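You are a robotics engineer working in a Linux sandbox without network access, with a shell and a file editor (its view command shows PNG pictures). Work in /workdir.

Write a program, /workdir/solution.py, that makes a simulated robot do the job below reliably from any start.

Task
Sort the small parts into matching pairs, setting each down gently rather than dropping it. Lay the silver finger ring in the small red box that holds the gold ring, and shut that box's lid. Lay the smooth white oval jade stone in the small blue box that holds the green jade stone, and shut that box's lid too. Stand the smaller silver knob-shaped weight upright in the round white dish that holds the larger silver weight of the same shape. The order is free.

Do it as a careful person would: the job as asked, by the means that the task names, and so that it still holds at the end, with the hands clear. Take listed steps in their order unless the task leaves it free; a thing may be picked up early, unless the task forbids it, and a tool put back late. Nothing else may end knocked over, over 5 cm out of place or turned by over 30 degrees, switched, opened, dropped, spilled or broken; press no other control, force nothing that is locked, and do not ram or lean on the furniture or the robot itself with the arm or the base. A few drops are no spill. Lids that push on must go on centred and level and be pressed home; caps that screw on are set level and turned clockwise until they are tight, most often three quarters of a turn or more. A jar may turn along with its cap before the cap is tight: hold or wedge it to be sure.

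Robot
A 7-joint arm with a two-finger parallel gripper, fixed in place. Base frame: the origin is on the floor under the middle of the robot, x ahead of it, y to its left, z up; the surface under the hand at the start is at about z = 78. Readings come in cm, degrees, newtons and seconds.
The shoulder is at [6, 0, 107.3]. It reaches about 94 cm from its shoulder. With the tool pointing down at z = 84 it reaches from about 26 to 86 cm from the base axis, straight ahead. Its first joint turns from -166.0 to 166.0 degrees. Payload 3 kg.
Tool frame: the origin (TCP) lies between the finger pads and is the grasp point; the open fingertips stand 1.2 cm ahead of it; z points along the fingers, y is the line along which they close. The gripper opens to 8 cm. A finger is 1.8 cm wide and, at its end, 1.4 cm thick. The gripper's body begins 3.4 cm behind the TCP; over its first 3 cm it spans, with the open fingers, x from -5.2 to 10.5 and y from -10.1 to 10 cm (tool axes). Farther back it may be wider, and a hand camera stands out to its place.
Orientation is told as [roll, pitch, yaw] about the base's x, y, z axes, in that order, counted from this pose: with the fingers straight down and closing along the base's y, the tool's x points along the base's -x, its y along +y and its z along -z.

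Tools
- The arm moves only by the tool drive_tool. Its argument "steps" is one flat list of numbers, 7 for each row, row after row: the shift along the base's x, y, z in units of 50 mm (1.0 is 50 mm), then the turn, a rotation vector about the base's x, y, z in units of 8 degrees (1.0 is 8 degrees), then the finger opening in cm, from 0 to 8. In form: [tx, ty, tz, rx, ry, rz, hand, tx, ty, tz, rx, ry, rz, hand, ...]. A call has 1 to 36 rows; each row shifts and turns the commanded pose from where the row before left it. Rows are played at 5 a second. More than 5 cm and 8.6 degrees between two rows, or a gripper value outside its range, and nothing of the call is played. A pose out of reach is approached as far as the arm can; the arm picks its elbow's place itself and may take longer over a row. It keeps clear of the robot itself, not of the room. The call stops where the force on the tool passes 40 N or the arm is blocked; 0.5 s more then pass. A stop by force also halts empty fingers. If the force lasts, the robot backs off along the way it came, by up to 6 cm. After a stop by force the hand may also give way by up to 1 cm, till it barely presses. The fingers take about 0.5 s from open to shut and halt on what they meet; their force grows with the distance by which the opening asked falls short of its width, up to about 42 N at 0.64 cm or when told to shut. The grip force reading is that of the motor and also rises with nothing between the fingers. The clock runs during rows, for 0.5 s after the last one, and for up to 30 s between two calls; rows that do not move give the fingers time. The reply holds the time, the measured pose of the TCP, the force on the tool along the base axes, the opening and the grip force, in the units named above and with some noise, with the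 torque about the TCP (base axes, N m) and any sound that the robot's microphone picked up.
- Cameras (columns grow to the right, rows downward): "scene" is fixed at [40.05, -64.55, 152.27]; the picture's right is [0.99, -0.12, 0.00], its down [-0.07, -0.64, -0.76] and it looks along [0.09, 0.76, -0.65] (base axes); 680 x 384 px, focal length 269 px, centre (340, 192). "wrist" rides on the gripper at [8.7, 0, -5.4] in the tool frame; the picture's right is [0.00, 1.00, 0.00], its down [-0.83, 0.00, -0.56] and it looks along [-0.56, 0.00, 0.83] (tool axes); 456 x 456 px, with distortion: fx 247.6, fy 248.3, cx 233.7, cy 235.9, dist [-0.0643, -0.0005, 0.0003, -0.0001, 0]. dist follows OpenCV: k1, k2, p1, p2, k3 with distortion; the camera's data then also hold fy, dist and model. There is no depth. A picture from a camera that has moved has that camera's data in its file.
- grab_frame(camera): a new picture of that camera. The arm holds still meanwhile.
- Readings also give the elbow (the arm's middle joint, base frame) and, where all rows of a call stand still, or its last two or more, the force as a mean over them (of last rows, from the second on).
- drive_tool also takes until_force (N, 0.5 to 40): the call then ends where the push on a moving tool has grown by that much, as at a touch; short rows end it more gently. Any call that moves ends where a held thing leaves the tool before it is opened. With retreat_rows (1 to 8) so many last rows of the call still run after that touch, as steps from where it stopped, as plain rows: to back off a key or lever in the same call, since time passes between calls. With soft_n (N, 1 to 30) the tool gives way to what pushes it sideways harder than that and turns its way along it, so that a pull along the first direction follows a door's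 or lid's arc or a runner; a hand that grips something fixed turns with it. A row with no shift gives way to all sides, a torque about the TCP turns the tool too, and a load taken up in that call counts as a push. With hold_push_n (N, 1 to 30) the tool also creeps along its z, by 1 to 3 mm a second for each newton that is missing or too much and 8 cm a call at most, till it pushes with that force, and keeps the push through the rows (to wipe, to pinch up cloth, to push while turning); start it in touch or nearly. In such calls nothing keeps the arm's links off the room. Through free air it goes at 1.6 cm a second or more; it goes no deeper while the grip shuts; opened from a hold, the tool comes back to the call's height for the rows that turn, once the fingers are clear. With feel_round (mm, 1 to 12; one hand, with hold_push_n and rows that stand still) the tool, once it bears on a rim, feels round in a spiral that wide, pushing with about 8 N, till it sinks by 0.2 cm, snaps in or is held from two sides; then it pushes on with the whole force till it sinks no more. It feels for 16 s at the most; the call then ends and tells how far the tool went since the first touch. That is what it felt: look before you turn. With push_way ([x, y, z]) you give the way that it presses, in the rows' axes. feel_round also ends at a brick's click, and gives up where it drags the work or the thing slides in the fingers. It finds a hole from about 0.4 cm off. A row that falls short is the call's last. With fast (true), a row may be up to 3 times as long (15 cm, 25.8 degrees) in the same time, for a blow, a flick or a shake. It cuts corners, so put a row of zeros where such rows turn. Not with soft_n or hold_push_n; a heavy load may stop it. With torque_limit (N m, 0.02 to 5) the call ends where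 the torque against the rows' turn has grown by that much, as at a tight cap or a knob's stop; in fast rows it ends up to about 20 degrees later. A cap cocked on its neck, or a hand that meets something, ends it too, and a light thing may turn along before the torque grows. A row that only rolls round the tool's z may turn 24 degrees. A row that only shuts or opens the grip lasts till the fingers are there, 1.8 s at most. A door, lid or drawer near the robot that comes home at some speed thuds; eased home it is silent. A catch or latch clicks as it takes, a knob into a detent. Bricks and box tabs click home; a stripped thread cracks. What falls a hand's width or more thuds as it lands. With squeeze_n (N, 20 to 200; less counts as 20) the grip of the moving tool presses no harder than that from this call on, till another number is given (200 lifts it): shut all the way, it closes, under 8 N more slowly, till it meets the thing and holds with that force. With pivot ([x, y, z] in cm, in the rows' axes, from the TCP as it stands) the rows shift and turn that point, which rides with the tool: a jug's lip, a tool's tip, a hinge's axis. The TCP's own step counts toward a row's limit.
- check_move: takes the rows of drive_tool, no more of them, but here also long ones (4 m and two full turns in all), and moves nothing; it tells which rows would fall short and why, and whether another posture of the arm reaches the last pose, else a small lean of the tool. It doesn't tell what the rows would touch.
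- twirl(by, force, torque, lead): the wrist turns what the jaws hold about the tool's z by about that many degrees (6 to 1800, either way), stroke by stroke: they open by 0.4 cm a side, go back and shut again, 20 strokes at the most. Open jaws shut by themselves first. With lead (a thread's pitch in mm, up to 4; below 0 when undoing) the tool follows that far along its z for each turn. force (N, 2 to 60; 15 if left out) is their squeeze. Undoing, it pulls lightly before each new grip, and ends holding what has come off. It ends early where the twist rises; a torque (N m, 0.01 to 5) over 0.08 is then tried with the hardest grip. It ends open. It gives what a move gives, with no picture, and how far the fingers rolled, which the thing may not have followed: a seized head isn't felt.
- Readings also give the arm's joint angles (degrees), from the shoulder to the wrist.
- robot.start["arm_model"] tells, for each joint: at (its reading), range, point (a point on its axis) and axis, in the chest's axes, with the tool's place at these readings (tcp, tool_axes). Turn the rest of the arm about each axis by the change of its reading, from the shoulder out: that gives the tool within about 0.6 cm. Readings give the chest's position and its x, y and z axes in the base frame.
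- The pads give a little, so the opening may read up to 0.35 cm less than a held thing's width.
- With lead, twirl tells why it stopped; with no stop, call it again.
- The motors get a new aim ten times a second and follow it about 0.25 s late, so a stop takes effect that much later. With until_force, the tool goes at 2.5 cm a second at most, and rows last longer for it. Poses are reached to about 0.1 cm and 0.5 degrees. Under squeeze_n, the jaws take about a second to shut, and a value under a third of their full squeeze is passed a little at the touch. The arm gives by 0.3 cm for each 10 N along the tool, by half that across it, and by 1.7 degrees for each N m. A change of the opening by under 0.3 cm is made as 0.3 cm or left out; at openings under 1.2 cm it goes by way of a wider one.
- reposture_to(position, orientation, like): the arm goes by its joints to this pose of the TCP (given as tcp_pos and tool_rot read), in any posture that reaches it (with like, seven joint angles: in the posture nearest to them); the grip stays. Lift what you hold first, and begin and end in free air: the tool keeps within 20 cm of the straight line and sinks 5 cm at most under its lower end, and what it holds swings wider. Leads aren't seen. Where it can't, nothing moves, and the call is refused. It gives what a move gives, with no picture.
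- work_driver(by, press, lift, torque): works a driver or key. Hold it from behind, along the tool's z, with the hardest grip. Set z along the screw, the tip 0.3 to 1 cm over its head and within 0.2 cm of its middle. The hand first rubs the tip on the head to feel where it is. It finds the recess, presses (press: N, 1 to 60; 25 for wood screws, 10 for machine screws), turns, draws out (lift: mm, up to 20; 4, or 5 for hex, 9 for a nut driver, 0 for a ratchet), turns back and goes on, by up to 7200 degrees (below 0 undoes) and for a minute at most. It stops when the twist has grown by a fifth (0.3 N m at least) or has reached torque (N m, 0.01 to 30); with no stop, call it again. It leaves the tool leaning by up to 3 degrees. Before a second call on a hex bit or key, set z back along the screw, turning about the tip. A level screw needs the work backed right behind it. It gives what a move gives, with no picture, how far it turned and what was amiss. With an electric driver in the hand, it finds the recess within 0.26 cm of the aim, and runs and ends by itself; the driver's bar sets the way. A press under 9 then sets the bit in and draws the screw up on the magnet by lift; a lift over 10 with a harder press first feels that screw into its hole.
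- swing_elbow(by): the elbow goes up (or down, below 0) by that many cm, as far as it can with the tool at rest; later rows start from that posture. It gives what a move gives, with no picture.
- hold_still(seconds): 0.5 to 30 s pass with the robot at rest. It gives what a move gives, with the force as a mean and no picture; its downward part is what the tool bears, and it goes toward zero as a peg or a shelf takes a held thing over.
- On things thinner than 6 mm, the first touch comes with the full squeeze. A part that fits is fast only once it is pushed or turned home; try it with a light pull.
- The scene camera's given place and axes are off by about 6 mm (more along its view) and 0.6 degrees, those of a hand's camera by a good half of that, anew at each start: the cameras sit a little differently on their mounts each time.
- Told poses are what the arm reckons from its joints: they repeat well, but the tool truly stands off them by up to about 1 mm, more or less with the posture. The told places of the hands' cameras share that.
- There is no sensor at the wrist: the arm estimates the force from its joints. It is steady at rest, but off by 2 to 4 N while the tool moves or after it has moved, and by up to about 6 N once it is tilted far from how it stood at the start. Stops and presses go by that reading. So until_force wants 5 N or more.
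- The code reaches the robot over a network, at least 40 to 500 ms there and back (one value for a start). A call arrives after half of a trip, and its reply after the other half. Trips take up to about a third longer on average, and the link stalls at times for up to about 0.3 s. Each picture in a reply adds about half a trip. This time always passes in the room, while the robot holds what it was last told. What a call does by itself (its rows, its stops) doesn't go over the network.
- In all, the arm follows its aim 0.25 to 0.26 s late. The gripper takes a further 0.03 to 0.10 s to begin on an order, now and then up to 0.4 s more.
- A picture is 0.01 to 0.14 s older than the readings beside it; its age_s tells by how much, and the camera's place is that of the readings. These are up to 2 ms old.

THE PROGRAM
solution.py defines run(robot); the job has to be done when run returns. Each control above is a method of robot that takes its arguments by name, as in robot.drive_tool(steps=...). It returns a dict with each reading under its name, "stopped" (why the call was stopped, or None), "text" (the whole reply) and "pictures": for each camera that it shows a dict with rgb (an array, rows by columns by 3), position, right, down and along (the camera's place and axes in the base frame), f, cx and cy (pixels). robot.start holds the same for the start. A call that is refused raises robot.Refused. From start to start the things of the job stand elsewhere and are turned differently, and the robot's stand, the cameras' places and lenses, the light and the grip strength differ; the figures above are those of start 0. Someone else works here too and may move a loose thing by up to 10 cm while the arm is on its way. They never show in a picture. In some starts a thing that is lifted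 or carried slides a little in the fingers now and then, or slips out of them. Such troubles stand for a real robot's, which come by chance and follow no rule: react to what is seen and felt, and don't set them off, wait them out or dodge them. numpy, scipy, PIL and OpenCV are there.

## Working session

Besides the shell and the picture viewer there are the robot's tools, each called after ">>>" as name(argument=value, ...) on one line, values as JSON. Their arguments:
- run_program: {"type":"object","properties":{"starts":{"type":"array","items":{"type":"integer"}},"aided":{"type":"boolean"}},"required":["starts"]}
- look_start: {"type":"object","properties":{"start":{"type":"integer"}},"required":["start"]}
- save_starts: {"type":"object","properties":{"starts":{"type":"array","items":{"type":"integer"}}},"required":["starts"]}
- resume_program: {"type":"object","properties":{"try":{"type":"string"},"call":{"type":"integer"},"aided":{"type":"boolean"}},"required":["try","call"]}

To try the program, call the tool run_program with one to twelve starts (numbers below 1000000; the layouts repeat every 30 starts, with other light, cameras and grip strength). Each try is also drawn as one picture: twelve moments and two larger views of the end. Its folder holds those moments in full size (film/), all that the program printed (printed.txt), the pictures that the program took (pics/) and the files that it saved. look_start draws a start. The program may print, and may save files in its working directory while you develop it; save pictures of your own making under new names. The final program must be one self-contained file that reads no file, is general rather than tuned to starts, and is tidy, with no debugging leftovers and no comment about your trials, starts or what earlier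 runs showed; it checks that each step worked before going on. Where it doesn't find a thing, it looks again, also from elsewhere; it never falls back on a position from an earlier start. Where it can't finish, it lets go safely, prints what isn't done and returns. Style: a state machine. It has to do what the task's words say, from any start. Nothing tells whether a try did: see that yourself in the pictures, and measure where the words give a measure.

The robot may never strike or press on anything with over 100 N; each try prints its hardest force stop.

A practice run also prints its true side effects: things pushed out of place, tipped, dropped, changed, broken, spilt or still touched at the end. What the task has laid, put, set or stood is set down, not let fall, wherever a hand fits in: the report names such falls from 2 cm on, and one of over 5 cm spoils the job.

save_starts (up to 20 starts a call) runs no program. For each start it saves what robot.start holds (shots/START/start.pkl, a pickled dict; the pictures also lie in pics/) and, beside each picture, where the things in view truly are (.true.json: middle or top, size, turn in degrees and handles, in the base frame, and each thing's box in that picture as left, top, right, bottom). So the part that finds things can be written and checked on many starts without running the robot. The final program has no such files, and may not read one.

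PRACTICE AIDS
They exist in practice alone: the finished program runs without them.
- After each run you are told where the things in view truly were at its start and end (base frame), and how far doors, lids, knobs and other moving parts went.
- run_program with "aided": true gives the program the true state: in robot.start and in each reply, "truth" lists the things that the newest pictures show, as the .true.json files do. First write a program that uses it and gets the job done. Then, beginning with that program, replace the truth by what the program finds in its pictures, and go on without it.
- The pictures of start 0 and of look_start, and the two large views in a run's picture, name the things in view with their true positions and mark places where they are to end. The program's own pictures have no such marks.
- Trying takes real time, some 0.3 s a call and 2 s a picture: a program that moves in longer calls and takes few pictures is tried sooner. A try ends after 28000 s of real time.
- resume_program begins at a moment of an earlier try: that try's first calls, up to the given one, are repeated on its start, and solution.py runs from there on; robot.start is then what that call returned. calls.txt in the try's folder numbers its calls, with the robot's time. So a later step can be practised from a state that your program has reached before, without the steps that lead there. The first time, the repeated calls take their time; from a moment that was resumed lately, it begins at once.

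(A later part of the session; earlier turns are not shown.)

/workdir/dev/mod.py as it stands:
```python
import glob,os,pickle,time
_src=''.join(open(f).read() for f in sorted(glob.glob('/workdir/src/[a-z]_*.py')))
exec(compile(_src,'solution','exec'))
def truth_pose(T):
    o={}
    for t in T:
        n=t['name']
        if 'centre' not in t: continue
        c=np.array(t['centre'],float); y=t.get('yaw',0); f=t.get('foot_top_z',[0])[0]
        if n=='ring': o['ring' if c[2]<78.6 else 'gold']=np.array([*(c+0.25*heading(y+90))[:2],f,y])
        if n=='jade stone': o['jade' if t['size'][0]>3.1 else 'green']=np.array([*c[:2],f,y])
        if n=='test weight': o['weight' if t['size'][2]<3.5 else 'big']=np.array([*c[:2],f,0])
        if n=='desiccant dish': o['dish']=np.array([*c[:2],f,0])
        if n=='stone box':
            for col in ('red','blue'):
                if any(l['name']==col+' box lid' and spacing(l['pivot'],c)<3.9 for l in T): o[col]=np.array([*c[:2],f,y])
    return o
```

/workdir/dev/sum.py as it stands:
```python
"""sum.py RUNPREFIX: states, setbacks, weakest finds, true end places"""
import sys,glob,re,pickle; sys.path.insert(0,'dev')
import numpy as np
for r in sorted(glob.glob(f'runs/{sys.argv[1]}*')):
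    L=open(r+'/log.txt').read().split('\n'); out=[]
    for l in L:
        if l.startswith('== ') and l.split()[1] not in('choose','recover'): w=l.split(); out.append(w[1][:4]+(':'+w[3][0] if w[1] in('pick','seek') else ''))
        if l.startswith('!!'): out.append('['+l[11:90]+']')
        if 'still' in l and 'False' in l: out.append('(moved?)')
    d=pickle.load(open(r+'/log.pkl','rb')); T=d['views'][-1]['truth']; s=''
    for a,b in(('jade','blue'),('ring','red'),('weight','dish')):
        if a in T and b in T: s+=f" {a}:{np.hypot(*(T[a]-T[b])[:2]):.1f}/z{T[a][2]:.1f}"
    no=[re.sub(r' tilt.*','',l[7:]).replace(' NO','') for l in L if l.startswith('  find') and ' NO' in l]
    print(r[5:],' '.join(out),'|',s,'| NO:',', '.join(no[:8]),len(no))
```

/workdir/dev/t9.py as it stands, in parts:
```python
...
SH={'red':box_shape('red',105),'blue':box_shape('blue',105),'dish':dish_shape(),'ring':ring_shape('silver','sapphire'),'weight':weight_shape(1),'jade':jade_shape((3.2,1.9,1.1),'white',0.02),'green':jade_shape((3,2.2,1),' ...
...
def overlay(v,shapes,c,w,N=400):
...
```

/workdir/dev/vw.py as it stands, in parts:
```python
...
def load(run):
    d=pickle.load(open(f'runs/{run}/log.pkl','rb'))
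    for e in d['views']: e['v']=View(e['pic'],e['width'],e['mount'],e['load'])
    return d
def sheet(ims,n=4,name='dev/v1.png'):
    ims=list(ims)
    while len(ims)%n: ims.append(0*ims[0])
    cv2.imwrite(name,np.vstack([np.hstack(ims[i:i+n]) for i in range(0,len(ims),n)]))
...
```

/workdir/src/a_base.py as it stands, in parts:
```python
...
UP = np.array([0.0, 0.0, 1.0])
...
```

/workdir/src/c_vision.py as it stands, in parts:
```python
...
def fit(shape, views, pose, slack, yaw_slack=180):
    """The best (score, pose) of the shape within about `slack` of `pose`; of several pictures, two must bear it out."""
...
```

>>> run_program(starts=[219,220,226,233,235,236,239,228], aided=true)

```text
start 219: the program ran to its end; ended at 476 s after 218 calls; force stops 0; side effects: none; picture: runs/031_start219/film.png
truly, at the start (base frame, cm): ring middle [38.6, 54.8, 78.4], turned 57.0 degrees; stone box middle [20.3, 55.7, 79.3], turned -179.0 degrees; red box lid middle [20.4, 50.4, 84.5], turned to 105.0 degrees (shut 0.0, open 105.0); jade stone middle [30.4, 76.3, 78.9], turned 148.0 degrees; stone box middle [47.0, 54.0, 79.3], turned 0.0 degrees; blue box lid middle [47.0, 59.3, 84.5], turned to 105.0 degrees (shut 0.0, open 105.0); test weight middle [60.1, 62.5, 79.6], turned 157.0 degrees; gel dish top [65.0, 54.0, 78.4], turned 0.0 degrees
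truly, at the end (base frame, cm): stone box middle [20.3, 55.8, 79.3], turned -180.0 degrees; red box lid middle [20.3, 56.3, 81.4], turned to -0.0 degrees (shut 0.0, open 105.0); stone box middle [47.1, 54.1, 79.3], turned 0.0 degrees; blue box lid middle [47.1, 53.6, 81.4], turned to -0.0 degrees (shut 0.0, open 105.0); test weight middle [66.2, 54.5, 80.0], turned 117.0 degrees; gel dish top [65.0, 54.0, 78.4], turned 0.0 degrees; test weight middle [63.5, 54.0, 80.4], turned 0.0 degrees; desiccant dish middle [65.0, 54.0, 80.0], turned 0.0 degrees; diamond tester power button middle [63.0, 70.5, 80.1], slid to -0.0 (shut 0.0, open 0.2); reference mirror middle [55.0, 70.0, 79.0], turned 0.0 degrees; diamond tester middle [68.1, 70.5, 79.0], turned 0.0 degrees; turquoise stone middle [48.0, 71.2, 78.8], turned 101.0 degrees; loupe middle [63.1, 77.3, 78.8], turned 12.0 degrees; ruby stone middle [41.4, 70.6, 79.0], turned 54.0 degrees; sapphire stone middle [47.5, 76.3, 78.9], turned -71.0 degrees; rubber stamp middle [82.5, 71.0, 81.9], turned -17.0 degrees
truly, parts that move: red box lid turns from 0 (shut) to 105 (open) degrees: 105 at the start, -0 to 105 on the way, -0 at the end; blue box lid turns from 0 (shut) to 105 (open) degrees: 105 at the start, -0 to 105 on the way, -0 at the end; microscope lamp switch turns from -12 (shut) to 12 (open) degrees: -12 at the start, -12 to -12 on the way, -12 at the end; focus knob turns from -90 (shut) to 180 (open) degrees: -0.8 at the start, -0.8 to -0.8 on the way, -0.8 at the end; cabinet plus button slides from 0 (shut) to 2 (open) mm: -0 at the start, -0 to -0 on the way, -0 at the end; cabinet minus button slides from 0 (shut) to 2 (open) mm: -0 at the start, -0 to -0 on the way, -0 at the end; cabinet drying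 button slides from 0 (shut) to 2 (open) mm: -0 at the start, -0 to -0 on the way, -0 at the end; diamond tester power button slides from 0 (shut) to 2 (open) mm: -0 at the start, -0 to -0 on the way, -0 at the end
pick: the jaws did not close on the silver ring alone
pick: stopped in row 4: the held thing left the tool; the commanded pose is now the measured one

start 220: the program ran to its end; ended at 413 s after 174 calls; force stops 0; side effects: none; picture: runs/031_start220/film.png
truly, at the start (base frame, cm): ring middle [51.9, 56.6, 78.4], turned 4.0 degrees; stone box middle [15.4, 56.9, 79.3], turned 107.0 degrees; red box lid middle [10.3, 55.4, 84.5], turned to 105.0 degrees (shut 0.0, open 105.0); jade stone middle [25.4, 76.3, 78.9], turned 148.0 degrees; stone box middle [42.0, 54.0, 79.3], turned 0.0 degrees; blue box lid middle [42.0, 59.3, 84.5], turned to 105.0 degrees (shut 0.0, open 105.0); test weight middle [28.7, 46.0, 79.6], turned 99.0 degrees; gel dish top [60.0, 54.0, 78.4], turned 0.0 degrees; ring middle [16.0, 55.8, 78.8], turned 107.0 degrees; jade stone middle [41.0, 54.0, 78.9], turned 0.0 degrees; microscope lamp switch middle [-7.8, 59.4, 81.5], turned to -12.0 degrees (shut -12.0, open 12.0)
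truly, at the end (base frame, cm): red box lid middle [16.1, 57.3, 81.4], turned to -0.0 degrees (shut 0.0, open 105.0); blue box lid middle [42.1, 53.6, 81.4], turned to -0.0 degrees (shut 0.0, open 105.0); test weight middle [61.0, 53.4, 80.0], turned 42.0 degrees; gel dish top [60.0, 54.0, 78.4], turned 0.0 degrees; microscope lamp switch middle [-7.8, 59.4, 81.5], turned to -12.0 degrees (shut -12.0, open 12.0); focus knob middle [-14.8, 63.5, 97.7], turned to -0.8 degrees (shut -90.0, open 180.0); zoom knob middle [-9.9, 65.9, 111.9], turned to 0.0 degrees (shut 0.0, open 180.0); test ticket middle [17.0, 73.5, 78.0], turned 3.0 degrees; gem microscope middle [-13.7, 75.5, 91.1], turned 0.0 degrees; amethyst stone middle [31.5, 71.0, 79.1], turned 7.0 degrees; microscope head middle [-16.1, 70.2, 112.2], slid to -0.0 (shut -0.6, open 1.2); citrine stone middle [30.7, 75.8, 79.0], turned -165.0 degrees; sorting tray middle [34.0, 73.5, 78.6], turned 0.0 degrees; ruby stone middle [36.4, 70.6, 79.0], turned 54.0 degrees; paper cup middle [0.7, 88.8, 81.5], turned 0.0 degrees; quartz stone middle [37.4, 75.7, 79.0], turned -118.0 degrees
truly, parts that move: red box lid turns from 0 (shut) to 105 (open) degrees: 105 at the start, -0 to 105 on the way, -0 at the end; blue box lid turns from 0 (shut) to 105 (open) degrees: 105 at the start, -0 to 105 on the way, -0 at the end; microscope lamp switch turns from -12 (shut) to 12 (open) degrees: -12 at the start, -12 to -12 on the way, -12 at the end; zoom knob turns from 0 (shut) to 180 (open) degrees: 0 at the start, 0 to 0 on the way, 0 at the end; focus knob turns from -90 (shut) to 180 (open) degrees: -0.8 at the start, -0.8 to -0.8 on the way, -0.8 at the end; microscope head slides from -6 (shut) to 12 (open) mm: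 -0 at the start, -0 to -0 on the way, -0 at the end; cabinet plus button slides from 0 (shut) to 2 (open) mm: -0 at the start, -0 to -0 on the way, -0 at the end; cabinet minus button slides from 0 (shut) to 2 (open) mm: -0 at the start, -0 to -0 on the way, -0 at the end

start 226: the program ran to its end; ended at 746 s after 421 calls; force stops 0; side effects: none; picture: runs/031_start226/film.png
truly, at the start (base frame, cm): ring middle [44.4, 17.6, 78.4], turned 142.0 degrees; stone box middle [38.0, 29.5, 79.3], turned 37.0 degrees; red box lid middle [34.8, 33.7, 84.5], turned to 105.0 degrees (shut 0.0, open 105.0); jade stone middle [64.9, 36.0, 78.9], turned 103.0 degrees; stone box middle [60.8, 8.5, 79.3], turned -45.0 degrees; blue box lid middle [64.6, 12.2, 84.5], turned to 105.0 degrees (shut 0.0, open 105.0); test weight middle [73.1, -16.7, 79.6], turned 114.0 degrees; gel dish top [73.5, -4.2, 78.4], turned -45.0 degrees; ring middle [37.1, 28.6, 78.8], turned 37.0 degrees; zoom knob middle [32.5, 53.6, 111.9], turned to 0.0 degrees (shut 0.0, open 180.0); focus knob middle [27.4, 55.4, 97.7], turned to -0.8 degrees (shut -90.0, open 180.0); microscope lamp switch middle [29.4, 47.5, 81.5], turned to -12.0 degrees (shut -12.0, open 12.0); test ticket middle [56.9, 40.0, 78.0], turned -42.0 degrees; amethyst stone middle [65.4, 27.9, 79.1], turned -38.0 degrees; microscope head middle [31.1, 61.0, 112.2], slid to -0.0 (shut -0.6, open 1.2); jade stone middle [60.1, 9.2, 78.9], turned -45.0 degrees
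truly, at the end (base frame, cm): stone box middle [38.1, 29.5, 79.3], turned 38.0 degrees; red box lid middle [38.4, 29.1, 81.4], turned to -0.0 degrees (shut 0.0, open 105.0); stone box middle [60.8, 8.5, 79.3], turned -45.0 degrees; blue box lid middle [60.5, 8.1, 81.4], turned to -0.0 degrees (shut 0.0, open 105.0); test weight middle [74.3, -5.1, 80.0], turned 113.0 degrees; gel dish top [73.6, -4.2, 78.4], turned -45.0 degrees; test weight middle [72.5, -3.2, 80.4], turned -45.0 degrees; desiccant dish middle [73.6, -4.2, 80.0], turned -45.0 degrees; diamond tester power button middle [83.8, 8.8, 80.1], slid to -0.0 (shut 0.0, open 0.2); reference mirror middle [77.8, 14.1, 79.0], turned -45.0 degrees; diamond tester middle [87.4, 5.3, 79.0], turned -45.0 degrees; turquoise stone middle [73.6, 19.9, 78.8], turned 56.0 degrees; loupe middle [88.7, 13.6, 78.8], turned -33.0 degrees; ruby stone middle [68.6, 24.2, 79.0], turned 9.0 degrees; sapphire stone middle [76.9, 23.9, 78.9], turned -116.0 degrees; rubber stamp middle [97.9, -4.6, 81.9], turned -62.0 degrees
truly, parts that move: red box lid turns from 0 (shut) to 105 (open) degrees: 105 at the start, -0 to 105 on the way, -0 at the end; blue box lid turns from 0 (shut) to 105 (open) degrees: 105 at the start, -0 to 105 on the way, -0 at the end; zoom knob turns from 0 (shut) to 180 (open) degrees: 0 at the start, 0 to 0 on the way, 0 at the end; focus knob turns from -90 (shut) to 180 (open) degrees: -0.8 at the start, -0.8 to -0.8 on the way, -0.8 at the end; microscope lamp switch turns from -12 (shut) to 12 (open) degrees: -12 at the start, -12 to -12 on the way, -12 at the end; microscope head slides from -6 (shut) to 12 (open) mm: -0 at the start, -0 to -0 on the way, -0 at the end; cabinet plus button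 slides from 0 (shut) to 2 (open) mm: -0 at the start, -0 to -0 on the way, -0 at the end; cabinet minus button slides from 0 (shut) to 2 (open) mm: -0 at the start, -0 to -0 on the way, -0 at the end
seek: the small weight is not to be seen
seek: the small weight is not to be seen
seek: the small weight is not to be seen
seek: the small weight is not to be seen

start 233: the program ran to its end; ended at 497 s after 259 calls; force stops 0; side effects: none; picture: runs/031_start233/film.png
truly, at the start (base frame, cm): ring middle [28.8, 58.6, 78.4], turned 17.0 degrees; stone box middle [18.9, 48.2, 79.3], turned -77.0 degrees; red box lid middle [24.1, 49.4, 84.5], turned to 105.0 degrees (shut 0.0, open 105.0); jade stone middle [30.4, 71.3, 78.9], turned 148.0 degrees; stone box middle [47.0, 49.0, 79.3], turned 0.0 degrees; blue box lid middle [47.0, 54.3, 84.5], turned to 105.0 degrees (shut 0.0, open 105.0); test weight middle [72.6, 36.7, 79.6], turned -105.0 degrees; gel dish top [65.0, 49.0, 78.4], turned 0.0 degrees; zoom knob middle [-4.9, 60.9, 111.9], turned to 0.0 degrees (shut 0.0, open 180.0); ring middle [18.4, 49.3, 78.8], turned -77.0 degrees; focus knob middle [-9.8, 58.5, 97.7], turned to -0.8 degrees (shut -90.0, open 180.0); microscope lamp switch middle [-2.8, 54.4, 81.5], turned to -12.0 degrees (shut -12.0, open 12.0); microscope head middle [-11.1, 65.2, 112.2], slid to -0.0 (shut -0.6, open 1.2); jade stone middle [46.0, 49.0, 78.9], turned 0.0 degrees
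truly, at the end (base frame, cm): stone box middle [18.9, 48.3, 79.3], turned -77.0 degrees; red box lid middle [18.4, 48.1, 81.4], turned to -0.0 degrees (shut 0.0, open 105.0); stone box middle [47.0, 49.0, 79.3], turned 0.0 degrees; blue box lid middle [47.0, 48.5, 81.4], turned to 0.0 degrees (shut 0.0, open 105.0); test weight middle [66.2, 48.8, 80.0], turned -22.0 degrees; gel dish top [65.0, 49.0, 78.4], turned 0.0 degrees; test weight middle [63.5, 49.0, 80.4], turned 0.0 degrees; desiccant dish middle [65.0, 49.0, 80.0], turned 0.0 degrees; diamond tester power button middle [63.0, 65.5, 80.1], slid to -0.0 (shut 0.0, open 0.2); reference mirror middle [55.0, 65.0, 79.0], turned 0.0 degrees; diamond tester middle [68.1, 65.5, 79.0], turned 0.0 degrees; turquoise stone middle [48.0, 66.2, 78.8], turned 101.0 degrees; loupe middle [63.1, 72.3, 78.8], turned 12.0 degrees; ruby stone middle [41.4, 65.6, 79.0], turned 54.0 degrees; sapphire stone middle [47.5, 71.3, 78.9], turned -71.0 degrees; quartz stone middle [42.4, 70.7, 79.0], turned -118.0 degrees
truly, parts that move: red box lid turns from 0 (shut) to 105 (open) degrees: 105 at the start, -0 to 105 on the way, -0 at the end; blue box lid turns from 0 (shut) to 105 (open) degrees: 105 at the start, 0 to 105 on the way, 0 at the end; zoom knob turns from 0 (shut) to 180 (open) degrees: 0 at the start, 0 to 0 on the way, 0 at the end; focus knob turns from -90 (shut) to 180 (open) degrees: -0.8 at the start, -0.8 to -0.8 on the way, -0.8 at the end; microscope lamp switch turns from -12 (shut) to 12 (open) degrees: -12 at the start, -12 to -12 on the way, -12 at the end; microscope head slides from -6 (shut) to 12 (open) mm: -0 at the start, -0 to -0 on the way, -0 at the end; cabinet plus button slides from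 0 (shut) to 2 (open) mm: -0 at the start, -0 to -0 on the way, -0 at the end; cabinet minus button slides from 0 (shut) to 2 (open) mm: -0 at the start, -0 to -0 on the way, -0 at the end
survey: the arm fell short of its goal

start 235: the program ran to its end; ended at 856 s after 461 calls; force stops 0; side effects: none; picture: runs/031_start235/film.png
truly, at the start (base frame, cm): ring middle [15.7, 58.1, 78.4], turned -62.0 degrees; stone box middle [8.9, 47.7, 79.3], turned 69.0 degrees; red box lid middle [4.0, 49.6, 84.5], turned to 105.0 degrees (shut 0.0, open 105.0); jade stone middle [20.4, 71.3, 78.9], turned 148.0 degrees; stone box middle [37.0, 49.0, 79.3], turned 0.0 degrees; blue box lid middle [37.0, 54.3, 84.5], turned to 105.0 degrees (shut 0.0, open 105.0); test weight middle [54.2, 36.8, 79.6], turned -64.0 degrees; gel dish top [55.0, 49.0, 78.4], turned 0.0 degrees; test weight middle [53.5, 49.0, 80.4], turned 0.0 degrees; desiccant dish middle [55.0, 49.0, 80.0], turned 0.0 degrees; jade stone middle [36.0, 49.0, 78.9], turned 0.0 degrees
truly, at the end (base frame, cm): stone box middle [8.9, 47.8, 79.3], turned 69.0 degrees; red box lid middle [9.4, 47.6, 81.4], turned to -0.0 degrees (shut 0.0, open 105.0); stone box middle [37.1, 49.2, 79.3], turned 0.0 degrees; blue box lid middle [37.1, 48.7, 81.4], turned to -0.0 degrees (shut 0.0, open 105.0); test weight middle [55.9, 48.0, 80.0], turned -50.0 degrees; gel dish top [55.0, 49.0, 78.4], turned 0.0 degrees; test weight middle [53.5, 49.0, 80.4], turned 0.0 degrees; desiccant dish middle [55.0, 49.0, 80.0], turned 0.0 degrees; diamond tester power button middle [53.0, 65.5, 80.1], slid to -0.0 (shut 0.0, open 0.2); diamond tester middle [58.1, 65.5, 79.0], turned 0.0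 degrees; rubber stamp middle [72.5, 66.0, 81.9], turned -17.0 degrees; reference mirror middle [45.0, 65.0, 79.0], turned 0.0 degrees; loupe middle [53.1, 72.3, 78.8], turned 12.0 degrees; turquoise stone middle [38.0, 66.2, 78.8], turned 101.0 degrees; ink pad middle [85.0, 66.8, 78.8], turned -90.0 degrees; sapphire stone middle [37.5, 71.3, 78.9], turned -71.0 degrees
truly, parts that move: red box lid turns from 0 (shut) to 105 (open) degrees: 105 at the start, -0 to 105 on the way, -0 at the end; blue box lid turns from 0 (shut) to 105 (open) degrees: 105 at the start, -0 to 105 on the way, -0 at the end; zoom knob turns from 0 (shut) to 180 (open) degrees: 0 at the start, 0 to 0 on the way, 0 at the end; focus knob turns from -90 (shut) to 180 (open) degrees: -0.8 at the start, -0.8 to -0.8 on the way, -0.8 at the end; microscope lamp switch turns from -12 (shut) to 12 (open) degrees: -12 at the start, -12 to -12 on the way, -12 at the end; microscope head slides from -6 (shut) to 12 (open) mm: -0 at the start, -0 to -0 on the way, -0 at the end; diamond tester power button slides from 0 (shut) to 2 (open) mm: -0 at the start, -0 to -0 on the way, -0 at the end; tare button slides from 0 (shut) to 2 (open) mm: -0 at the start, -0 to -0 on the way, -0 at the end
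seek: the small weight is not to be seen
seek: the small weight is not to be seen
seek: the small weight is not to be seen
seek: the small weight is not to be seen
seek: the small weight is not to be seen

start 236: the program ran to its end; ended at 451 s after 182 calls; force stops 0; side effects: none; picture: runs/031_start236/film.png
truly, at the start (base frame, cm): ring middle [48.9, 54.8, 78.4], turned -88.0 degrees; stone box middle [25.4, 48.8, 79.3], turned 141.0 degrees; red box lid middle [22.1, 44.7, 84.5], turned to 105.0 degrees (shut 0.0, open 105.0); jade stone middle [25.4, 76.3, 78.9], turned 148.0 degrees; stone box middle [42.0, 54.0, 79.3], turned 0.0 degrees; blue box lid middle [42.0, 59.3, 84.5], turned to 105.0 degrees (shut 0.0, open 105.0); test weight middle [49.4, 63.9, 79.6], turned -22.0 degrees; gel dish top [60.0, 54.0, 78.4], turned 0.0 degrees; ring middle [26.5, 48.2, 78.8], turned 141.0 degrees; zoom knob middle [-9.9, 65.9, 111.9], turned to 0.0 degrees (shut 0.0, open 180.0); focus knob middle [-14.8, 63.5, 97.7], turned to -0.8 degrees (shut -90.0, open 180.0); microscope lamp switch middle [-7.8, 59.4, 81.5], turned to -12.0 degrees (shut -12.0, open 12.0)
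truly, at the end (base frame, cm): stone box middle [25.4, 48.8, 79.3], turned 141.0 degrees; red box lid middle [25.7, 49.2, 81.4], turned to -0.0 degrees (shut 0.0, open 105.0); stone box middle [42.0, 54.1, 79.3], turned 0.0 degrees; blue box lid middle [42.0, 53.6, 81.4], turned to -0.0 degrees (shut 0.0, open 105.0); test weight middle [61.2, 54.2, 80.0], turned -15.0 degrees; gel dish top [60.0, 54.0, 78.4], turned 0.0 degrees; test weight middle [58.5, 54.0, 80.4], turned 0.0 degrees; desiccant dish middle [60.0, 54.0, 80.0], turned 0.0 degrees; diamond tester power button middle [58.0, 70.5, 80.1], slid to -0.0 (shut 0.0, open 0.2); reference mirror middle [50.0, 70.0, 79.0], turned 0.0 degrees; diamond tester middle [63.1, 70.5, 79.0], turned 0.0 degrees; turquoise stone middle [43.0, 71.2, 78.8], turned 101.0 degrees; loupe middle [58.1, 77.3, 78.8], turned 12.0 degrees; ruby stone middle [36.4, 70.6, 79.0], turned 54.0 degrees; sapphire stone middle [42.5, 76.3, 78.9], turned -71.0 degrees; quartz stone middle [37.4, 75.7, 79.0], turned -118.0 degrees
truly, parts that move: red box lid turns from 0 (shut) to 105 (open) degrees: 105 at the start, -0 to 105 on the way, -0 at the end; blue box lid turns from 0 (shut) to 105 (open) degrees: 105 at the start, -0 to 105 on the way, -0 at the end; zoom knob turns from 0 (shut) to 180 (open) degrees: 0 at the start, 0 to 0 on the way, 0 at the end; focus knob turns from -90 (shut) to 180 (open) degrees: -0.8 at the start, -0.8 to -0.8 on the way, -0.8 at the end; microscope lamp switch turns from -12 (shut) to 12 (open) degrees: -12 at the start, -12 to -12 on the way, -12 at the end; microscope head slides from -6 (shut) to 12 (open) mm: -0 at the start, -0 to -0 on the way, -0 at the end; cabinet plus button slides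 from 0 (shut) to 2 (open) mm: -0 at the start, -0 to -0 on the way, -0 at the end; cabinet minus button slides from 0 (shut) to 2 (open) mm: -0 at the start, -0 to -0 on the way, -0 at the end

start 239: the program ran to its end; ended at 429 s after 195 calls; force stops 0; side effects: none; picture: runs/031_start239/film.png
truly, at the start (base frame, cm): ring middle [27.1, 45.8, 78.4], turned 49.0 degrees; stone box middle [5.4, 58.1, 79.3], turned -51.0 degrees; red box lid middle [9.5, 61.4, 84.5], turned to 105.0 degrees (shut 0.0, open 105.0); jade stone middle [20.4, 71.3, 78.9], turned 148.0 degrees; stone box middle [37.0, 49.0, 79.3], turned 0.0 degrees; blue box lid middle [37.0, 54.3, 84.5], turned to 105.0 degrees (shut 0.0, open 105.0); gel dish top [55.0, 49.0, 78.4], turned 0.0 degrees; focus knob middle [-19.8, 58.5, 97.7], turned to -0.8 degrees (shut -90.0, open 180.0); ring middle [4.5, 58.9, 78.8], turned -51.0 degrees; microscope lamp switch middle [-12.8, 54.4, 81.5], turned to -12.0 degrees (shut -12.0, open 12.0); test ticket middle [12.0, 68.5, 78.0], turned 3.0 degrees; gem microscope middle [-18.7, 70.5, 91.1], turned 0.0 degrees; jade stone middle [36.0, 49.0, 78.9], turned 0.0 degrees; amethyst stone middle [26.5, 65.9, 79.1], turned 7.0 degrees; citrine stone middle [25.7, 70.8, 79.0], turned -165.0 degrees; ruby stone middle [31.4, 65.6, 79.0], turned 54.0 degrees
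truly, at the end (base frame, cm): stone box middle [5.4, 58.2, 79.3], turned -51.0 degrees; red box lid middle [5.0, 57.9, 81.4], turned to -0.0 degrees (shut 0.0, open 105.0); stone box middle [37.1, 49.1, 79.3], turned 0.0 degrees; blue box lid middle [37.1, 48.6, 81.4], turned to -0.0 degrees (shut 0.0, open 105.0); test weight middle [55.8, 49.0, 80.0], turned 97.0 degrees; gel dish top [55.0, 49.0, 78.4], turned 0.0 degrees; test weight middle [53.5, 49.0, 80.4], turned 0.0 degrees; desiccant dish middle [55.0, 49.0, 80.0], turned 0.0 degrees; diamond tester middle [58.1, 65.5, 79.0], turned 0.0 degrees; diamond tester power button middle [53.0, 65.5, 80.1], slid to -0.0 (shut 0.0, open 0.2); rubber stamp middle [72.5, 66.0, 81.9], turned -17.0 degrees; reference mirror middle [45.0, 65.0, 79.0], turned 0.0 degrees; loupe middle [53.1, 72.3, 78.8], turned 12.0 degrees; ink pad middle [85.0, 66.8, 78.8], turned -90.0 degrees; jade bangle middle [57.5, 78.0, 78.6], turned 0.0 degrees; jade bangle middle [48.0, 80.2, 78.6], turned 0.0 degrees
truly, parts that move: red box lid turns from 0 (shut) to 105 (open) degrees: 105 at the start, -0 to 105 on the way, -0 at the end; blue box lid turns from 0 (shut) to 105 (open) degrees: 105 at the start, -0 to 105 on the way, -0 at the end; focus knob turns from -90 (shut) to 180 (open) degrees: -0.8 at the start, -0.8 to -0.8 on the way, -0.8 at the end; microscope lamp switch turns from -12 (shut) to 12 (open) degrees: -12 at the start, -12 to -12 on the way, -12 at the end; microscope head slides from -6 (shut) to 12 (open) mm: -0 at the start, -0 to -0 on the way, -0 at the end; diamond tester power button slides from 0 (shut) to 2 (open) mm: -0 at the start, -0 to -0 on the way, -0 at the end; balance cover turns from 0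 (shut) to 105 (open) degrees: -0 at the start, -0 to -0 on the way, -0 at the end; tare button slides from 0 (shut) to 2 (open) mm: -0 at the start, -0 to -0 on the way, -0 at the end

start 228: the program ran to its end; ended at 433 s after 178 calls; force stops 0; side effects: none; picture: runs/031_start228/film.png
truly, at the start (base frame, cm): ring middle [9.9, 46.2, 78.4], turned -14.0 degrees; stone box middle [18.8, 61.8, 79.3], turned -24.0 degrees; red box lid middle [21.0, 66.6, 84.5], turned to 105.0 degrees (shut 0.0, open 105.0); jade stone middle [25.4, 76.3, 78.9], turned 148.0 degrees; stone box middle [42.0, 54.0, 79.3], turned 0.0 degrees; blue box lid middle [42.0, 59.3, 84.5], turned to 105.0 degrees (shut 0.0, open 105.0); test weight middle [73.1, 52.2, 79.6], turned -74.0 degrees; gel dish top [60.0, 54.0, 78.4], turned 0.0 degrees; focus knob middle [-14.8, 63.5, 97.7], turned to -0.8 degrees (shut -90.0, open 180.0); zoom knob middle [-9.9, 65.9, 111.9], turned to 0.0 degrees (shut 0.0, open 180.0); microscope lamp switch middle [-7.8, 59.4, 81.5], turned to -12.0 degrees (shut -12.0, open 12.0); ring middle [17.6, 62.1, 78.8], turned -24.0 degrees; microscope head middle [-16.1, 70.2, 112.2], slid to -0.0 (shut -0.6, open 1.2); gem microscope middle [-13.7, 75.5, 91.1], turned 0.0 degrees; test ticket middle [17.0, 73.5, 78.0], turned 3.0 degrees
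truly, at the end (base frame, cm): stone box middle [18.9, 61.9, 79.3], turned -24.0 degrees; red box lid middle [18.7, 61.4, 81.4], turned to -0.0 degrees (shut 0.0, open 105.0); stone box middle [42.1, 54.1, 79.3], turned 0.0 degrees; blue box lid middle [42.1, 53.6, 81.4], turned to -0.0 degrees (shut 0.0, open 105.0); test weight middle [61.3, 53.0, 80.0], turned 8.0 degrees; gel dish top [60.0, 54.0, 78.4], turned 0.0 degrees; test weight middle [58.5, 54.0, 80.4], turned 0.0 degrees; desiccant dish middle [60.0, 54.0, 80.0], turned 0.0 degrees; diamond tester power button middle [58.0, 70.5, 80.1], slid to -0.0 (shut 0.0, open 0.2); reference mirror middle [50.0, 70.0, 79.0], turned 0.0 degrees; diamond tester middle [63.1, 70.5, 79.0], turned 0.0 degrees; turquoise stone middle [43.0, 71.2, 78.8], turned 101.0 degrees; loupe middle [58.1, 77.3, 78.8], turned 12.0 degrees; sapphire stone middle [42.5, 76.3, 78.9], turned -71.0 degrees; ruby stone middle [36.4, 70.6, 79.0], turned 54.0 degrees; rubber stamp middle [77.5, 71.0, 81.9], turned -17.0 degrees
truly, parts that move: red box lid turns from 0 (shut) to 105 (open) degrees: 105 at the start, -0 to 105 on the way, -0 at the end; blue box lid turns from 0 (shut) to 105 (open) degrees: 105 at the start, -0 to 105 on the way, -0 at the end; focus knob turns from -90 (shut) to 180 (open) degrees: -0.8 at the start, -0.8 to -0.8 on the way, -0.8 at the end; zoom knob turns from 0 (shut) to 180 (open) degrees: 0 at the start, 0 to 0 on the way, 0 at the end; microscope lamp switch turns from -12 (shut) to 12 (open) degrees: -12 at the start, -12 to -12 on the way, -12 at the end; microscope head slides from -6 (shut) to 12 (open) mm: -0 at the start, -0 to -0 on the way, -0 at the end; cabinet plus button slides from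 0 (shut) to 2 (open) mm: -0 at the start, -0 to -0 on the way, -0 at the end; cabinet minus button slides from 0 (shut) to 2 (open) mm: -0 at the start, -0 to -0 on the way, -0 at the end
```

```bash
cd /workdir && python dev/sum.py 031 | cut -c1-700; grep -n "small weight" runs/031_start226/log.txt | head -40 | cut -c1-200
```

```text
031_start219 surv pick:r [pick the jaws did not close on the silver ring alone] pick:j [pick stopped in row 4: the held thing left the tool; the commanded pose is now ] pick:r plac veri shut pick:j plac veri shut pick:w plac veri fini |  jade:1.7/z78.4 ring:1.9/z78.2 weight:1.3/z78.4 | NO:  0
031_start220 surv pick:w plac veri pick:j plac veri shut pick:r plac veri shut fini |  jade:1.2/z78.2 ring:1.4/z78.2 weight:1.2/z78.4 | NO: large weight 0.17 1
031_start226 surv pick:r plac veri shut pick:j plac veri shut seek:w [seek the small weight is not to be seen] seek:w [seek the small weight is not to be seen] seek:w [seek the small weight is not to be seen] seek:w [seek the small weight is not to be seen] seek:w pick:w plac veri fini |  jade:0.9/z78.2 ring:1.7/z78.1 weight:1.1/z78.4 | NO: small weight 0.15, small weight 0.17, small weight 0.05, small weight 0.11, small weight 0.08, small weight 0.12, small weight 0.13, small weight 0.16 28
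031_start228 surv pick:r plac veri shut pick:j plac veri shut pick:w plac veri fini |  jade:1.8/z78.4 ring:1.5/z78.2 weight:1.6/z78.4 | NO:  0
031_start233 surv [survey the arm fell short of its goal] surv pick:r (moved?) plac veri shut pick:j plac veri shut pick:w plac veri fini |  jade:1.7/z78.4 ring:1.3/z78.3 weight:1.2/z78.4 | NO: small weight 0.11, small weight 0.18, silver ring 0.02 3
031_start235 surv pick:r plac veri shut pick:j plac veri shut seek:w [seek the small weight is not to be seen] seek:w [seek the small weight is not to be seen] seek:w [seek the small weight is not to be seen] seek:w [seek the small weight is not to be seen] seek:w [seek the small weight is not to be seen] seek:w pick:w plac veri fini |  jade:1.0/z78.2 ring:1.8/z78.3 weight:1.3/z78.4 | NO: large weight 0.16, large weight 0.14, small weight 0.1, small weight 0.08, small weight 0.14, small weight 0.14, small weight 0.08, small weight 0.14 43
031_start236 surv pick:j plac veri shut pick:r plac veri shut pick:w plac veri fini |  jade:1.2/z78.2 ring:1.4/z78.2 weight:1.2/z78.4 | NO: small weight 0.07 1
031_start239 surv pick:j plac veri shut pick:r (moved?) plac veri shut pick:w plac veri fini |  jade:1.2/z78.3 ring:1.4/z78.2 weight:0.8/z78.4 | NO: silver ring 0.01, silver ring 0.03, gold ring 0.15 3
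74:  find small weight NO 0.15 tilt 0 [73.09, -16.66, 78.2, 0.0] next 0.03 err [-0.01, 0.04, 0.2, 0.0]
80:  find small weight NO 0.17 tilt 0 [73.35, -16.56, 78.2, 0.0] next 0.05 err [0.25, 0.14, 0.2, 0.0]
92:  find small weight NO 0.05 tilt 0 [77.76, 16.16, 78.2, 0.0] next 0.05 err [4.66, 32.86, 0.2, 0.0]
95:  find small weight NO 0.11 tilt 0 [77.3, 15.82, 78.2, 0.0] next 0.04 err [4.2, 32.52, 0.2, 0.0]
102:  find small weight NO 0.08 tilt 0 [78.27, 13.35, 78.2, 0.0] next 0.05 err [5.17, 30.05, 0.2, 0.0]
105:  find small weight NO 0.12 tilt 0 [78.24, 13.44, 78.2, 0.0] next 0.09 err [5.14, 30.14, 0.2, 0.0]
111:  find small weight NO 0.13 tilt 0 [77.39, 13.72, 78.2, 0.0] next 0.09 err [4.29, 30.42, 0.2, 0.0]
261:== seek small weight cpu 108
284:  find small weight NO 0.16 tilt 0 [73.17, -16.66, 78.2, 0.0] next 0.01 err [0.07, 0.04, 0.2, 0.0]
289:  find small weight NO 0.15 tilt 0 [73.17, -16.67, 78.2, 0.0] next 0.04 err [0.07, 0.03, 0.2, 0.0]
299:  find small weight NO 0.07 tilt 0 [77.51, 14.28, 78.2, 0.0] next 0.04 err [4.41, 30.98, 0.2, 0.0]
305:  find small weight NO 0.19 tilt 0 [78.24, 13.88, 78.2, 0.0] next 0.06 err [5.14, 30.58, 0.2, 0.0]
313:  find small weight NO 0.09 tilt 0 [78.5, 14.03, 78.2, 0.0] next 0.06 err [5.4, 30.73, 0.2, 0.0]
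314:!! SETBACK seek the small weight is not to be seen
315:== recover small weight cpu 119
317:== choose small weight cpu 119
318:== seek small weight cpu 119
344:  find small weight NO 0.19 tilt 0 [73.23, -16.63, 78.2, 0.0] next 0.03 err [0.13, 0.07, 0.2, 0.0]
347:  find small weight NO 0.17 tilt 0 [73.31, -16.58, 78.2, 0.0] next 0.03 err [0.21, 0.12, 0.2, 0.0]
353:  find small weight NO 0.12 tilt 0 [78.29, 13.34, 78.2, 0.0] next 0.04 err [5.19, 30.04, 0.2, 0.0]
356:  find small weight NO 0.11 tilt 0 [77.32, 13.66, 78.2, 0.0] next 0.07 err [4.22, 30.36, 0.2, 0.0]
363:  find small weight NO 0.12 tilt 0 [77.31, 13.79, 78.2, 0.0] next 0.11 err [4.21, 30.49, 0.2, 0.0]
370:  find small weight NO 0.14 tilt 0 [78.23, 13.88, 78.2, 0.0] next 0.1 err [5.13, 30.58, 0.2, 0.0]
371:!! SETBACK seek the small weight is not to be seen
372:== recover small weight cpu 131
374:== choose small weight cpu 131
375:== seek small weight cpu 131
399:  find small weight NO 0.15 tilt 0 [73.17, -16.63, 78.2, 0.0] next 0.01 err [0.07, 0.07, 0.2, 0.0]
405:  find small weight NO 0.19 tilt 0 [73.32, -16.54, 78.2, 0.0] next 0.02 err [0.22, 0.16, 0.2, 0.0]
414:  find small weight NO 0.11 tilt 0 [87.24, 13.8, 78.2, 0.0] next 0.08 err [14.14, 30.5, 0.2, 0.0]
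420:  find small weight NO 0.12 tilt 0 [78.25, 13.9, 78.2, 0.0] next 0.08 err [5.15, 30.6, 0.2, 0.0]
427:  find small weight NO 0.06 tilt 0 [76.82, 23.79, 78.2, 0.0] next 0.03 err [3.72, 40.49, 0.2, 0.0]
428:!! SETBACK seek the small weight is not to be seen
429:== recover small weight cpu 142
430:== choose small weight cpu 142
431:== seek small weight cpu 142
454:  find small weight NO 0.17 tilt 0 [73.13, -16.71, 78.2, 0.0] next 0.01 err [0.03, -0.01, 0.2, 0.0]
459:  find small weight NO 0.17 tilt 0 [73.14, -16.71, 78.2, 0.0] next 0.04 err [0.04, -0.01, 0.2, 0.0]
468:  find small weight NO 0.13 tilt 0 [77.4, 14.07, 78.2, 0.0] next 0.07 err [4.3, 30.77, 0.2, 0.0]
474:  find small weight NO 0.17 tilt 0 [78.24, 13.82, 78.2, 0.0] next 0.07 err [5.14, 30.52, 0.2, 0.0]
```

```bash
cd /workdir && cat dev/st.py; cat dev/vw.py; cat dev/sh.sh; grep -n "small weight" runs/031_start235/log.txt | head -40 | cut -c1-200
```

```text
"""rebuilds a Sorter from a log at a view: st.state(run, i)"""
import sys; sys.path.insert(0,'dev')
from vw import *
NAMES = {'red box': 'red', 'blue box': 'blue', 'white dish': 'dish', 'silver ring': 'ring', 'small weight': 'weight','white jade': 'jade', 'green jade': 'green', 'gold ring': 'gold', 'large weight': 'big', 'tray': 'tray'}
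def state(d,i):
    e=d['views'][i]; S=Sorter.__new__(Sorter); S.scene=Scene(); S.job=None
    class A: pass
    S.arm=A(); S.arm.load=None; S.arm.pose=e['pose']
    for t in S.scene.things:
        p=e['truth'].get(NAMES[t.name]); t.pose=None if p is None else p.copy(); t.shape=t.shapes[0]
        if p is not None and t in S.scene.parts and p[2]<78.2: t.pose[2]=78
    S.scene.fixtures=d['fixtures'].astype(float); S.scene.edge=d['edge']; S.scene.bare=d['bare']
    return S
def show(p): return 'None' if p.pose is None else f"{p.cost:5.1f} {np.round(p.pose,1)} o{p.opening} tw{posture(p.pose)[1][0]+45:5.0f} r{posture(p.pose)[0][0]:.1f}"
import sys; sys.path.insert(0,'dev')
from t9 import *
def load(run):
    d=pickle.load(open(f'runs/{run}/log.pkl','rb'))
    for e in d['views']: e['v']=View(e['pic'],e['width'],e['mount'],e['load'])
    return d
def sheet(ims,n=4,name='dev/v1.png'):
    ims=list(ims)
    while len(ims)%n: ims.append(0*ims[0])
    cv2.imwrite(name,np.vstack([np.hstack(ims[i:i+n]) for i in range(0,len(ims),n)]))
def full(e,i,S=0.8):
    v=e['v']; im=v.rgb[:,:,::-1].astype(float); im=np.uint8(255*np.clip(im/np.percentile(im,99.5),0,1)**0.75).copy()
    c,_=cv2.findContours(np.uint8(~v.clear),cv2.RETR_LIST,cv2.CHAIN_APPROX_NONE); cv2.drawContours(im,c,-1,(0,200,0),1)
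    im=cv2.resize(im,None,fx=S,fy=S,interpolation=cv2.INTER_AREA); cv2.putText(im,f"{i} {e['state']}",(3,14),0,0.5,(0,255,255)); return im
if __name__=='__main__':
    d=load(sys.argv[1]); idx=[int(a) for a in sys.argv[2:]]
    sheet([full(d['views'][i],i) for i in idx])
#!/bin/bash
# sh.sh RUN PATTERN NLINES [occurrence]
awk -v a="$2" -v n="$3" -v o="${4:-1}" '$0~a{c++} c>=o{print; if(++k>=n) exit}' /workdir/runs/$1/log.txt | grep -v ' look ' | sed 's/, /,/g; s/  */ /g; s/ q3.*q7 [-0-9.]*//; s/: the force on the tool changed by as muc.*//; s/ tilt 0//;s/next - //' | cut -c1-${W:-140}
74:  find small weight NO 0.1 tilt 0 [46.21, 64.49, 78.2, 0.0] next 0.05 err [-7.99, 27.69, 0.2, 0.0]
77:  find small weight NO 0.08 tilt 0 [51.62, 70.73, 78.2, 0.0] next 0.08 err [-2.58, 33.93, 0.2, 0.0]
84:  find small weight NO 0.14 tilt 0 [54.26, 36.78, 78.2, 0.0] next 0.04 err [0.06, -0.02, 0.2, 0.0]
88:  find small weight NO 0.14 tilt 0 [54.27, 36.82, 78.2, 0.0] next 0.05 err [0.07, 0.02, 0.2, 0.0]
95:  find small weight NO 0.08 tilt 0 [45.21, 64.64, 78.2, 0.0] next 0.02 err [-8.99, 27.84, 0.2, 0.0]
105:  find small weight NO 0.14 tilt 0 [45.58, 65.0, 78.2, 0.0] next 0.05 err [-8.62, 28.2, 0.2, 0.0]
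242:== seek small weight cpu 97
264:  find small weight NO 0.14 tilt 0 [54.2, 36.76, 78.2, 0.0] next 0.02 err [0.0, -0.04, 0.2, 0.0]
272:  find small weight NO 0.1 tilt 0 [45.45, 64.51, 78.2, 0.0] next 0.07 err [-8.75, 27.71, 0.2, 0.0]
278:  find small weight NO 0.13 tilt 0 [45.75, 64.56, 78.2, 0.0] next 0.03 err [-8.45, 27.76, 0.2, 0.0]
287:  find small weight NO 0.15 tilt 0 [45.56, 65.09, 78.2, 0.0] next 0.07 err [-8.64, 28.29, 0.2, 0.0]
288:!! SETBACK seek the small weight is not to be seen
289:== recover small weight cpu 106
291:== choose small weight cpu 106
292:== seek small weight cpu 106
315:  find small weight NO 0.17 tilt 0 [54.24, 36.78, 78.2, 0.0] next 0.02 err [0.04, -0.02, 0.2, 0.0]
318:  find small weight NO 0.17 tilt 0 [54.24, 36.77, 78.2, 0.0] next 0.03 err [0.04, -0.03, 0.2, 0.0]
327:  find small weight NO 0.08 tilt 0 [46.05, 64.66, 78.2, 0.0] next 0.05 err [-8.15, 27.86, 0.2, 0.0]
331:  find small weight NO 0.09 tilt 0 [45.86, 64.72, 78.2, 0.0] next 0.09 err [-8.34, 27.92, 0.2, 0.0]
337:  find small weight NO 0.12 tilt 0 [50.99, 71.29, 78.2, 0.0] next 0.12 err [-3.21, 34.49, 0.2, 0.0]
346:  find small weight NO 0.13 tilt 0 [45.5, 65.07, 78.2, 0.0] next 0.06 err [-8.7, 28.27, 0.2, 0.0]
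347:!! SETBACK seek the small weight is not to be seen
348:== recover small weight cpu 119
349:== choose small weight cpu 119
350:== seek small weight cpu 119
372:  find small weight NO 0.18 tilt 0 [54.24, 36.78, 78.2, 0.0] next 0.02 err [0.04, -0.02, 0.2, 0.0]
379:  find small weight NO 0.19 tilt 0 [54.16, 36.78, 78.2, 0.0] next 0.02 err [-0.04, -0.02, 0.2, 0.0]
389:  find small weight NO 0.09 tilt 0 [46.22, 64.46, 78.2, 0.0] next 0.03 err [-7.98, 27.66, 0.2, 0.0]
400:  find small weight NO 0.13 tilt 0 [45.79, 64.81, 78.2, 0.0] next 0.08 err [-8.41, 28.01, 0.2, 0.0]
408:  find small weight NO 0.12 tilt 0 [45.2, 64.31, 78.2, 0.0] next 0.08 err [-9.0, 27.51, 0.2, 0.0]
409:!! SETBACK seek the small weight is not to be seen
410:== recover small weight cpu 129
412:== choose small weight cpu 129
413:== seek small weight cpu 129
442:  find small weight NO 0.12 tilt 0 [54.2, 36.85, 78.2, 0.0] next 0.02 err [0.0, 0.05, 0.2, 0.0]
449:  find small weight NO 0.09 tilt 0 [45.47, 64.54, 78.2, 0.0] next 0.07 err [-8.73, 27.74, 0.2, 0.0]
458:  find small weight NO 0.13 tilt 0 [45.52, 65.07, 78.2, 0.0] next 0.06 err [-8.68, 28.27, 0.2, 0.0]
468:  find small weight NO 0.13 tilt 0 [45.73, 64.54, 78.2, 0.0] next 0.04 err [-8.47, 27.74, 0.2, 0.0]
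469:!! SETBACK seek the small weight is not to be seen
470:== recover small weight cpu 139
```

```bash
cd /workdir && sed -n 66,82p runs/031_start226/log.txt | grep -E "look|find" | cut -c1-120; sed -n 78,90p runs/031_start235/log.txt | grep -E "look|find" | cut -c1-120; cat dev/t9.py | head -40
```

```text
   #58 look 22
   #61 look 23
  find small weight NO 0.15 tilt 0 [73.09, -16.66, 78.2, 0.0] next 0.03 err [-0.01, 0.04, 0.2, 0.0]
   #66 look 24
  find small weight NO 0.17 tilt 0 [73.35, -16.56, 78.2, 0.0] next 0.05 err [0.25, 0.14, 0.2, 0.0]
   #64 look 24
   #67 look 25
  find small weight NO 0.14 tilt 0 [54.26, 36.78, 78.2, 0.0] next 0.04 err [0.06, -0.02, 0.2, 0.0]
   #70 look 26
  find small weight NO 0.14 tilt 0 [54.27, 36.82, 78.2, 0.0] next 0.05 err [0.07, 0.02, 0.2, 0.0]
import sys; sys.path.insert(0,'dev')
from mod import *
SH={'red':box_shape('red',105),'blue':box_shape('blue',105),'dish':dish_shape(),'ring':ring_shape('silver','sapphire'),'weight':weight_shape(1),'jade':jade_shape((3.2,1.9,1.1),'white',0.02),'green':jade_shape((3,2.2,1),'green',0.15),'gold':ring_shape('gold','green'),'big':weight_shape(1.24)}
SH['green'].ground='blue'; SH['gold'].ground='red'; SH['big'].ground='any'
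def overlay(v,shapes,c,w,N=400):
    uv=v.project(np.asarray(c,float)); h=max(np.linalg.norm(v.project(c+w*e)-uv) for e in np.eye(3)); S=N/2/h
    M=np.array([[S,0,N/2-S*uv[0]],[0,S,N/2-S*uv[1]]]); im=cv2.warpAffine(v.rgb[:,:,::-1],M,(N,N),flags=cv2.INTER_CUBIC)
    im=np.uint8(255*np.clip(im/max(np.percentile(im,99),1),0,1)**0.7)
    for sh,p in shapes:
        for so,*_ in sh.solids:
            hull=cv2.convexHull(v.project(placed(so,p)))[:,0]*S+M[:,2]
            cv2.polylines(im,[np.int32(hull*16)],True,(0,255,255),1,cv2.LINE_AA,4)
    return im
if __name__=='__main__':
  ims=[]
  for s,L in ((1,(('box',0,'blue',8),('box',1,'red',8),('box_low',0,'green',4),('box_low',1,'gold',3),('ring_low',0,'ring',2),('weight_low',0,'weight',2.7),('dish_low',0,'dish',6),('jade_low',0,'jade',2.5))),(17,(('front',4,'blue',8),('dish_low',0,'big',3.3),('dish_low',0,'weight',2.7),('top',1,'dish',6)))):
    log,T=pickle.load(open(f'runs/009_start{s}/log.pkl','rb')); tp=truth_pose(T); m=np.load(f'dev/mount009_{s}.npy')
    for nm,i,k,w in L:
        v=[View(p,8,m) for n,p,r in log if n==nm][i]; c=tp[k][:3]+SH[k].level*UP*0.7
        if k in('red','blue'): c=placed([[0,3,4]],tp[k])[0]
        im=overlay(v,[(SH[k],tp[k])],c,w); sc,p=fit(SH[k],[v],tp[k],0.6,15); cv2.putText(im,f'{sc:.2f} {(p-tp[k]).round(2)}',(5,390),0,0.5,(0,255,0)); ims.append(im)
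  cv2.imwrite('dev/v1.png',np.vstack([np.hstack(ims[i:i+4]) for i in (0,4,8)]))
```

```bash
cd /workdir && cat > dev/t40.py <<'E'
import sys; sys.path.insert(0,'dev')
from vw import *
ims=[]
for run,idx in (('031_start226',(22,23,24)),('031_start235',(24,25,26))):
    d=load(run)
    for i in idx:
        e=d['views'][i]; p=e['truth']['weight']; v=e['v']
        im=overlay(v,[],p[:3]+1.6*UP,4,N=330); sc,q=fit(SH['weight'],[v],p,0.5,0); sc2,_=fit(replace(SH['weight'],ground='any'),[v],p,0.5,0)
        cv2.putText(im,f'{sc:.2f} any {sc2:.2f}',(5,320),0,0.6,(0,255,0)); ims.append(im)
sheet(ims,3)
E
python dev/t40.py
```

```text
(no output)
```

View /workdir/dev/v1.png

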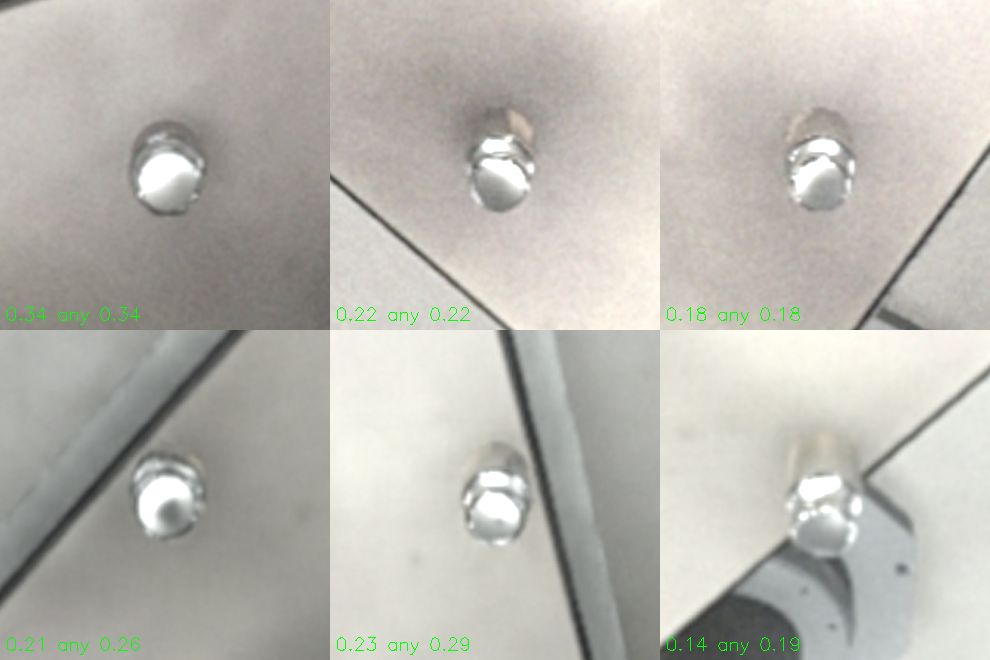

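```bash
cd /workdir && ls runs | tr '\n' ' '; du -sh runs; free -g | head -2; cat dev/mod.py | head -30
```

```text
002_start1 004_start1 005_start1 006_start1 007_start1 008_start0 009_start1 009_start12 009_start14 009_start17 009_start19 009_start21 010_start19 011_start3 012_start3 013_start3 014_start3 015_start3 016_start3 017_start3 018_start0 018_start12 018_start17 019_start21 019_start30 019_start42 020_start30 021_start30 022_start30 023_start30 024_start30 025_start34 025_start41 025_start43 025_start44 025_start50 025_start60 026_start61 026_start62 026_start65 026_start66 027_start61 027_start62 027_start66 027_start67 028_start101 028_start51 028_start90 028_start94 028_start96 028_start98 029_start102 029_start103 029_start108 029_start109 029_start112 029_start114 029_start117 029_start118 030_start122 030_start123 030_start127 030_start135 031_start219 031_start220 031_start226 031_start228 031_start233 031_start235 031_start236 031_start239 3.1G	runs
               total        used        free      shared  buff/cache   available
Mem:               3           0           3           0           0           3
import glob,os,pickle,time
_src=''.join(open(f).read() for f in sorted(glob.glob('/workdir/src/[a-z]_*.py')))
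exec(compile(_src,'solution','exec'))
def truth_pose(T):
    o={}
    for t in T:
        n=t['name']
        if 'centre' not in t: continue
        c=np.array(t['centre'],float); y=t.get('yaw',0); f=t.get('foot_top_z',[0])[0]
        if n=='ring': o['ring' if c[2]<78.6 else 'gold']=np.array([*(c+0.25*heading(y+90))[:2],f,y])
        if n=='jade stone': o['jade' if t['size'][0]>3.1 else 'green']=np.array([*c[:2],f,y])
        if n=='test weight': o['weight' if t['size'][2]<3.5 else 'big']=np.array([*c[:2],f,0])
        if n=='desiccant dish': o['dish']=np.array([*c[:2],f,0])
        if n=='stone box':
            for col in ('red','blue'):
                if any(l['name']==col+' box lid' and spacing(l['pivot'],c)<3.9 for l in T): o[col]=np.array([*c[:2],f,y])
    return o
```

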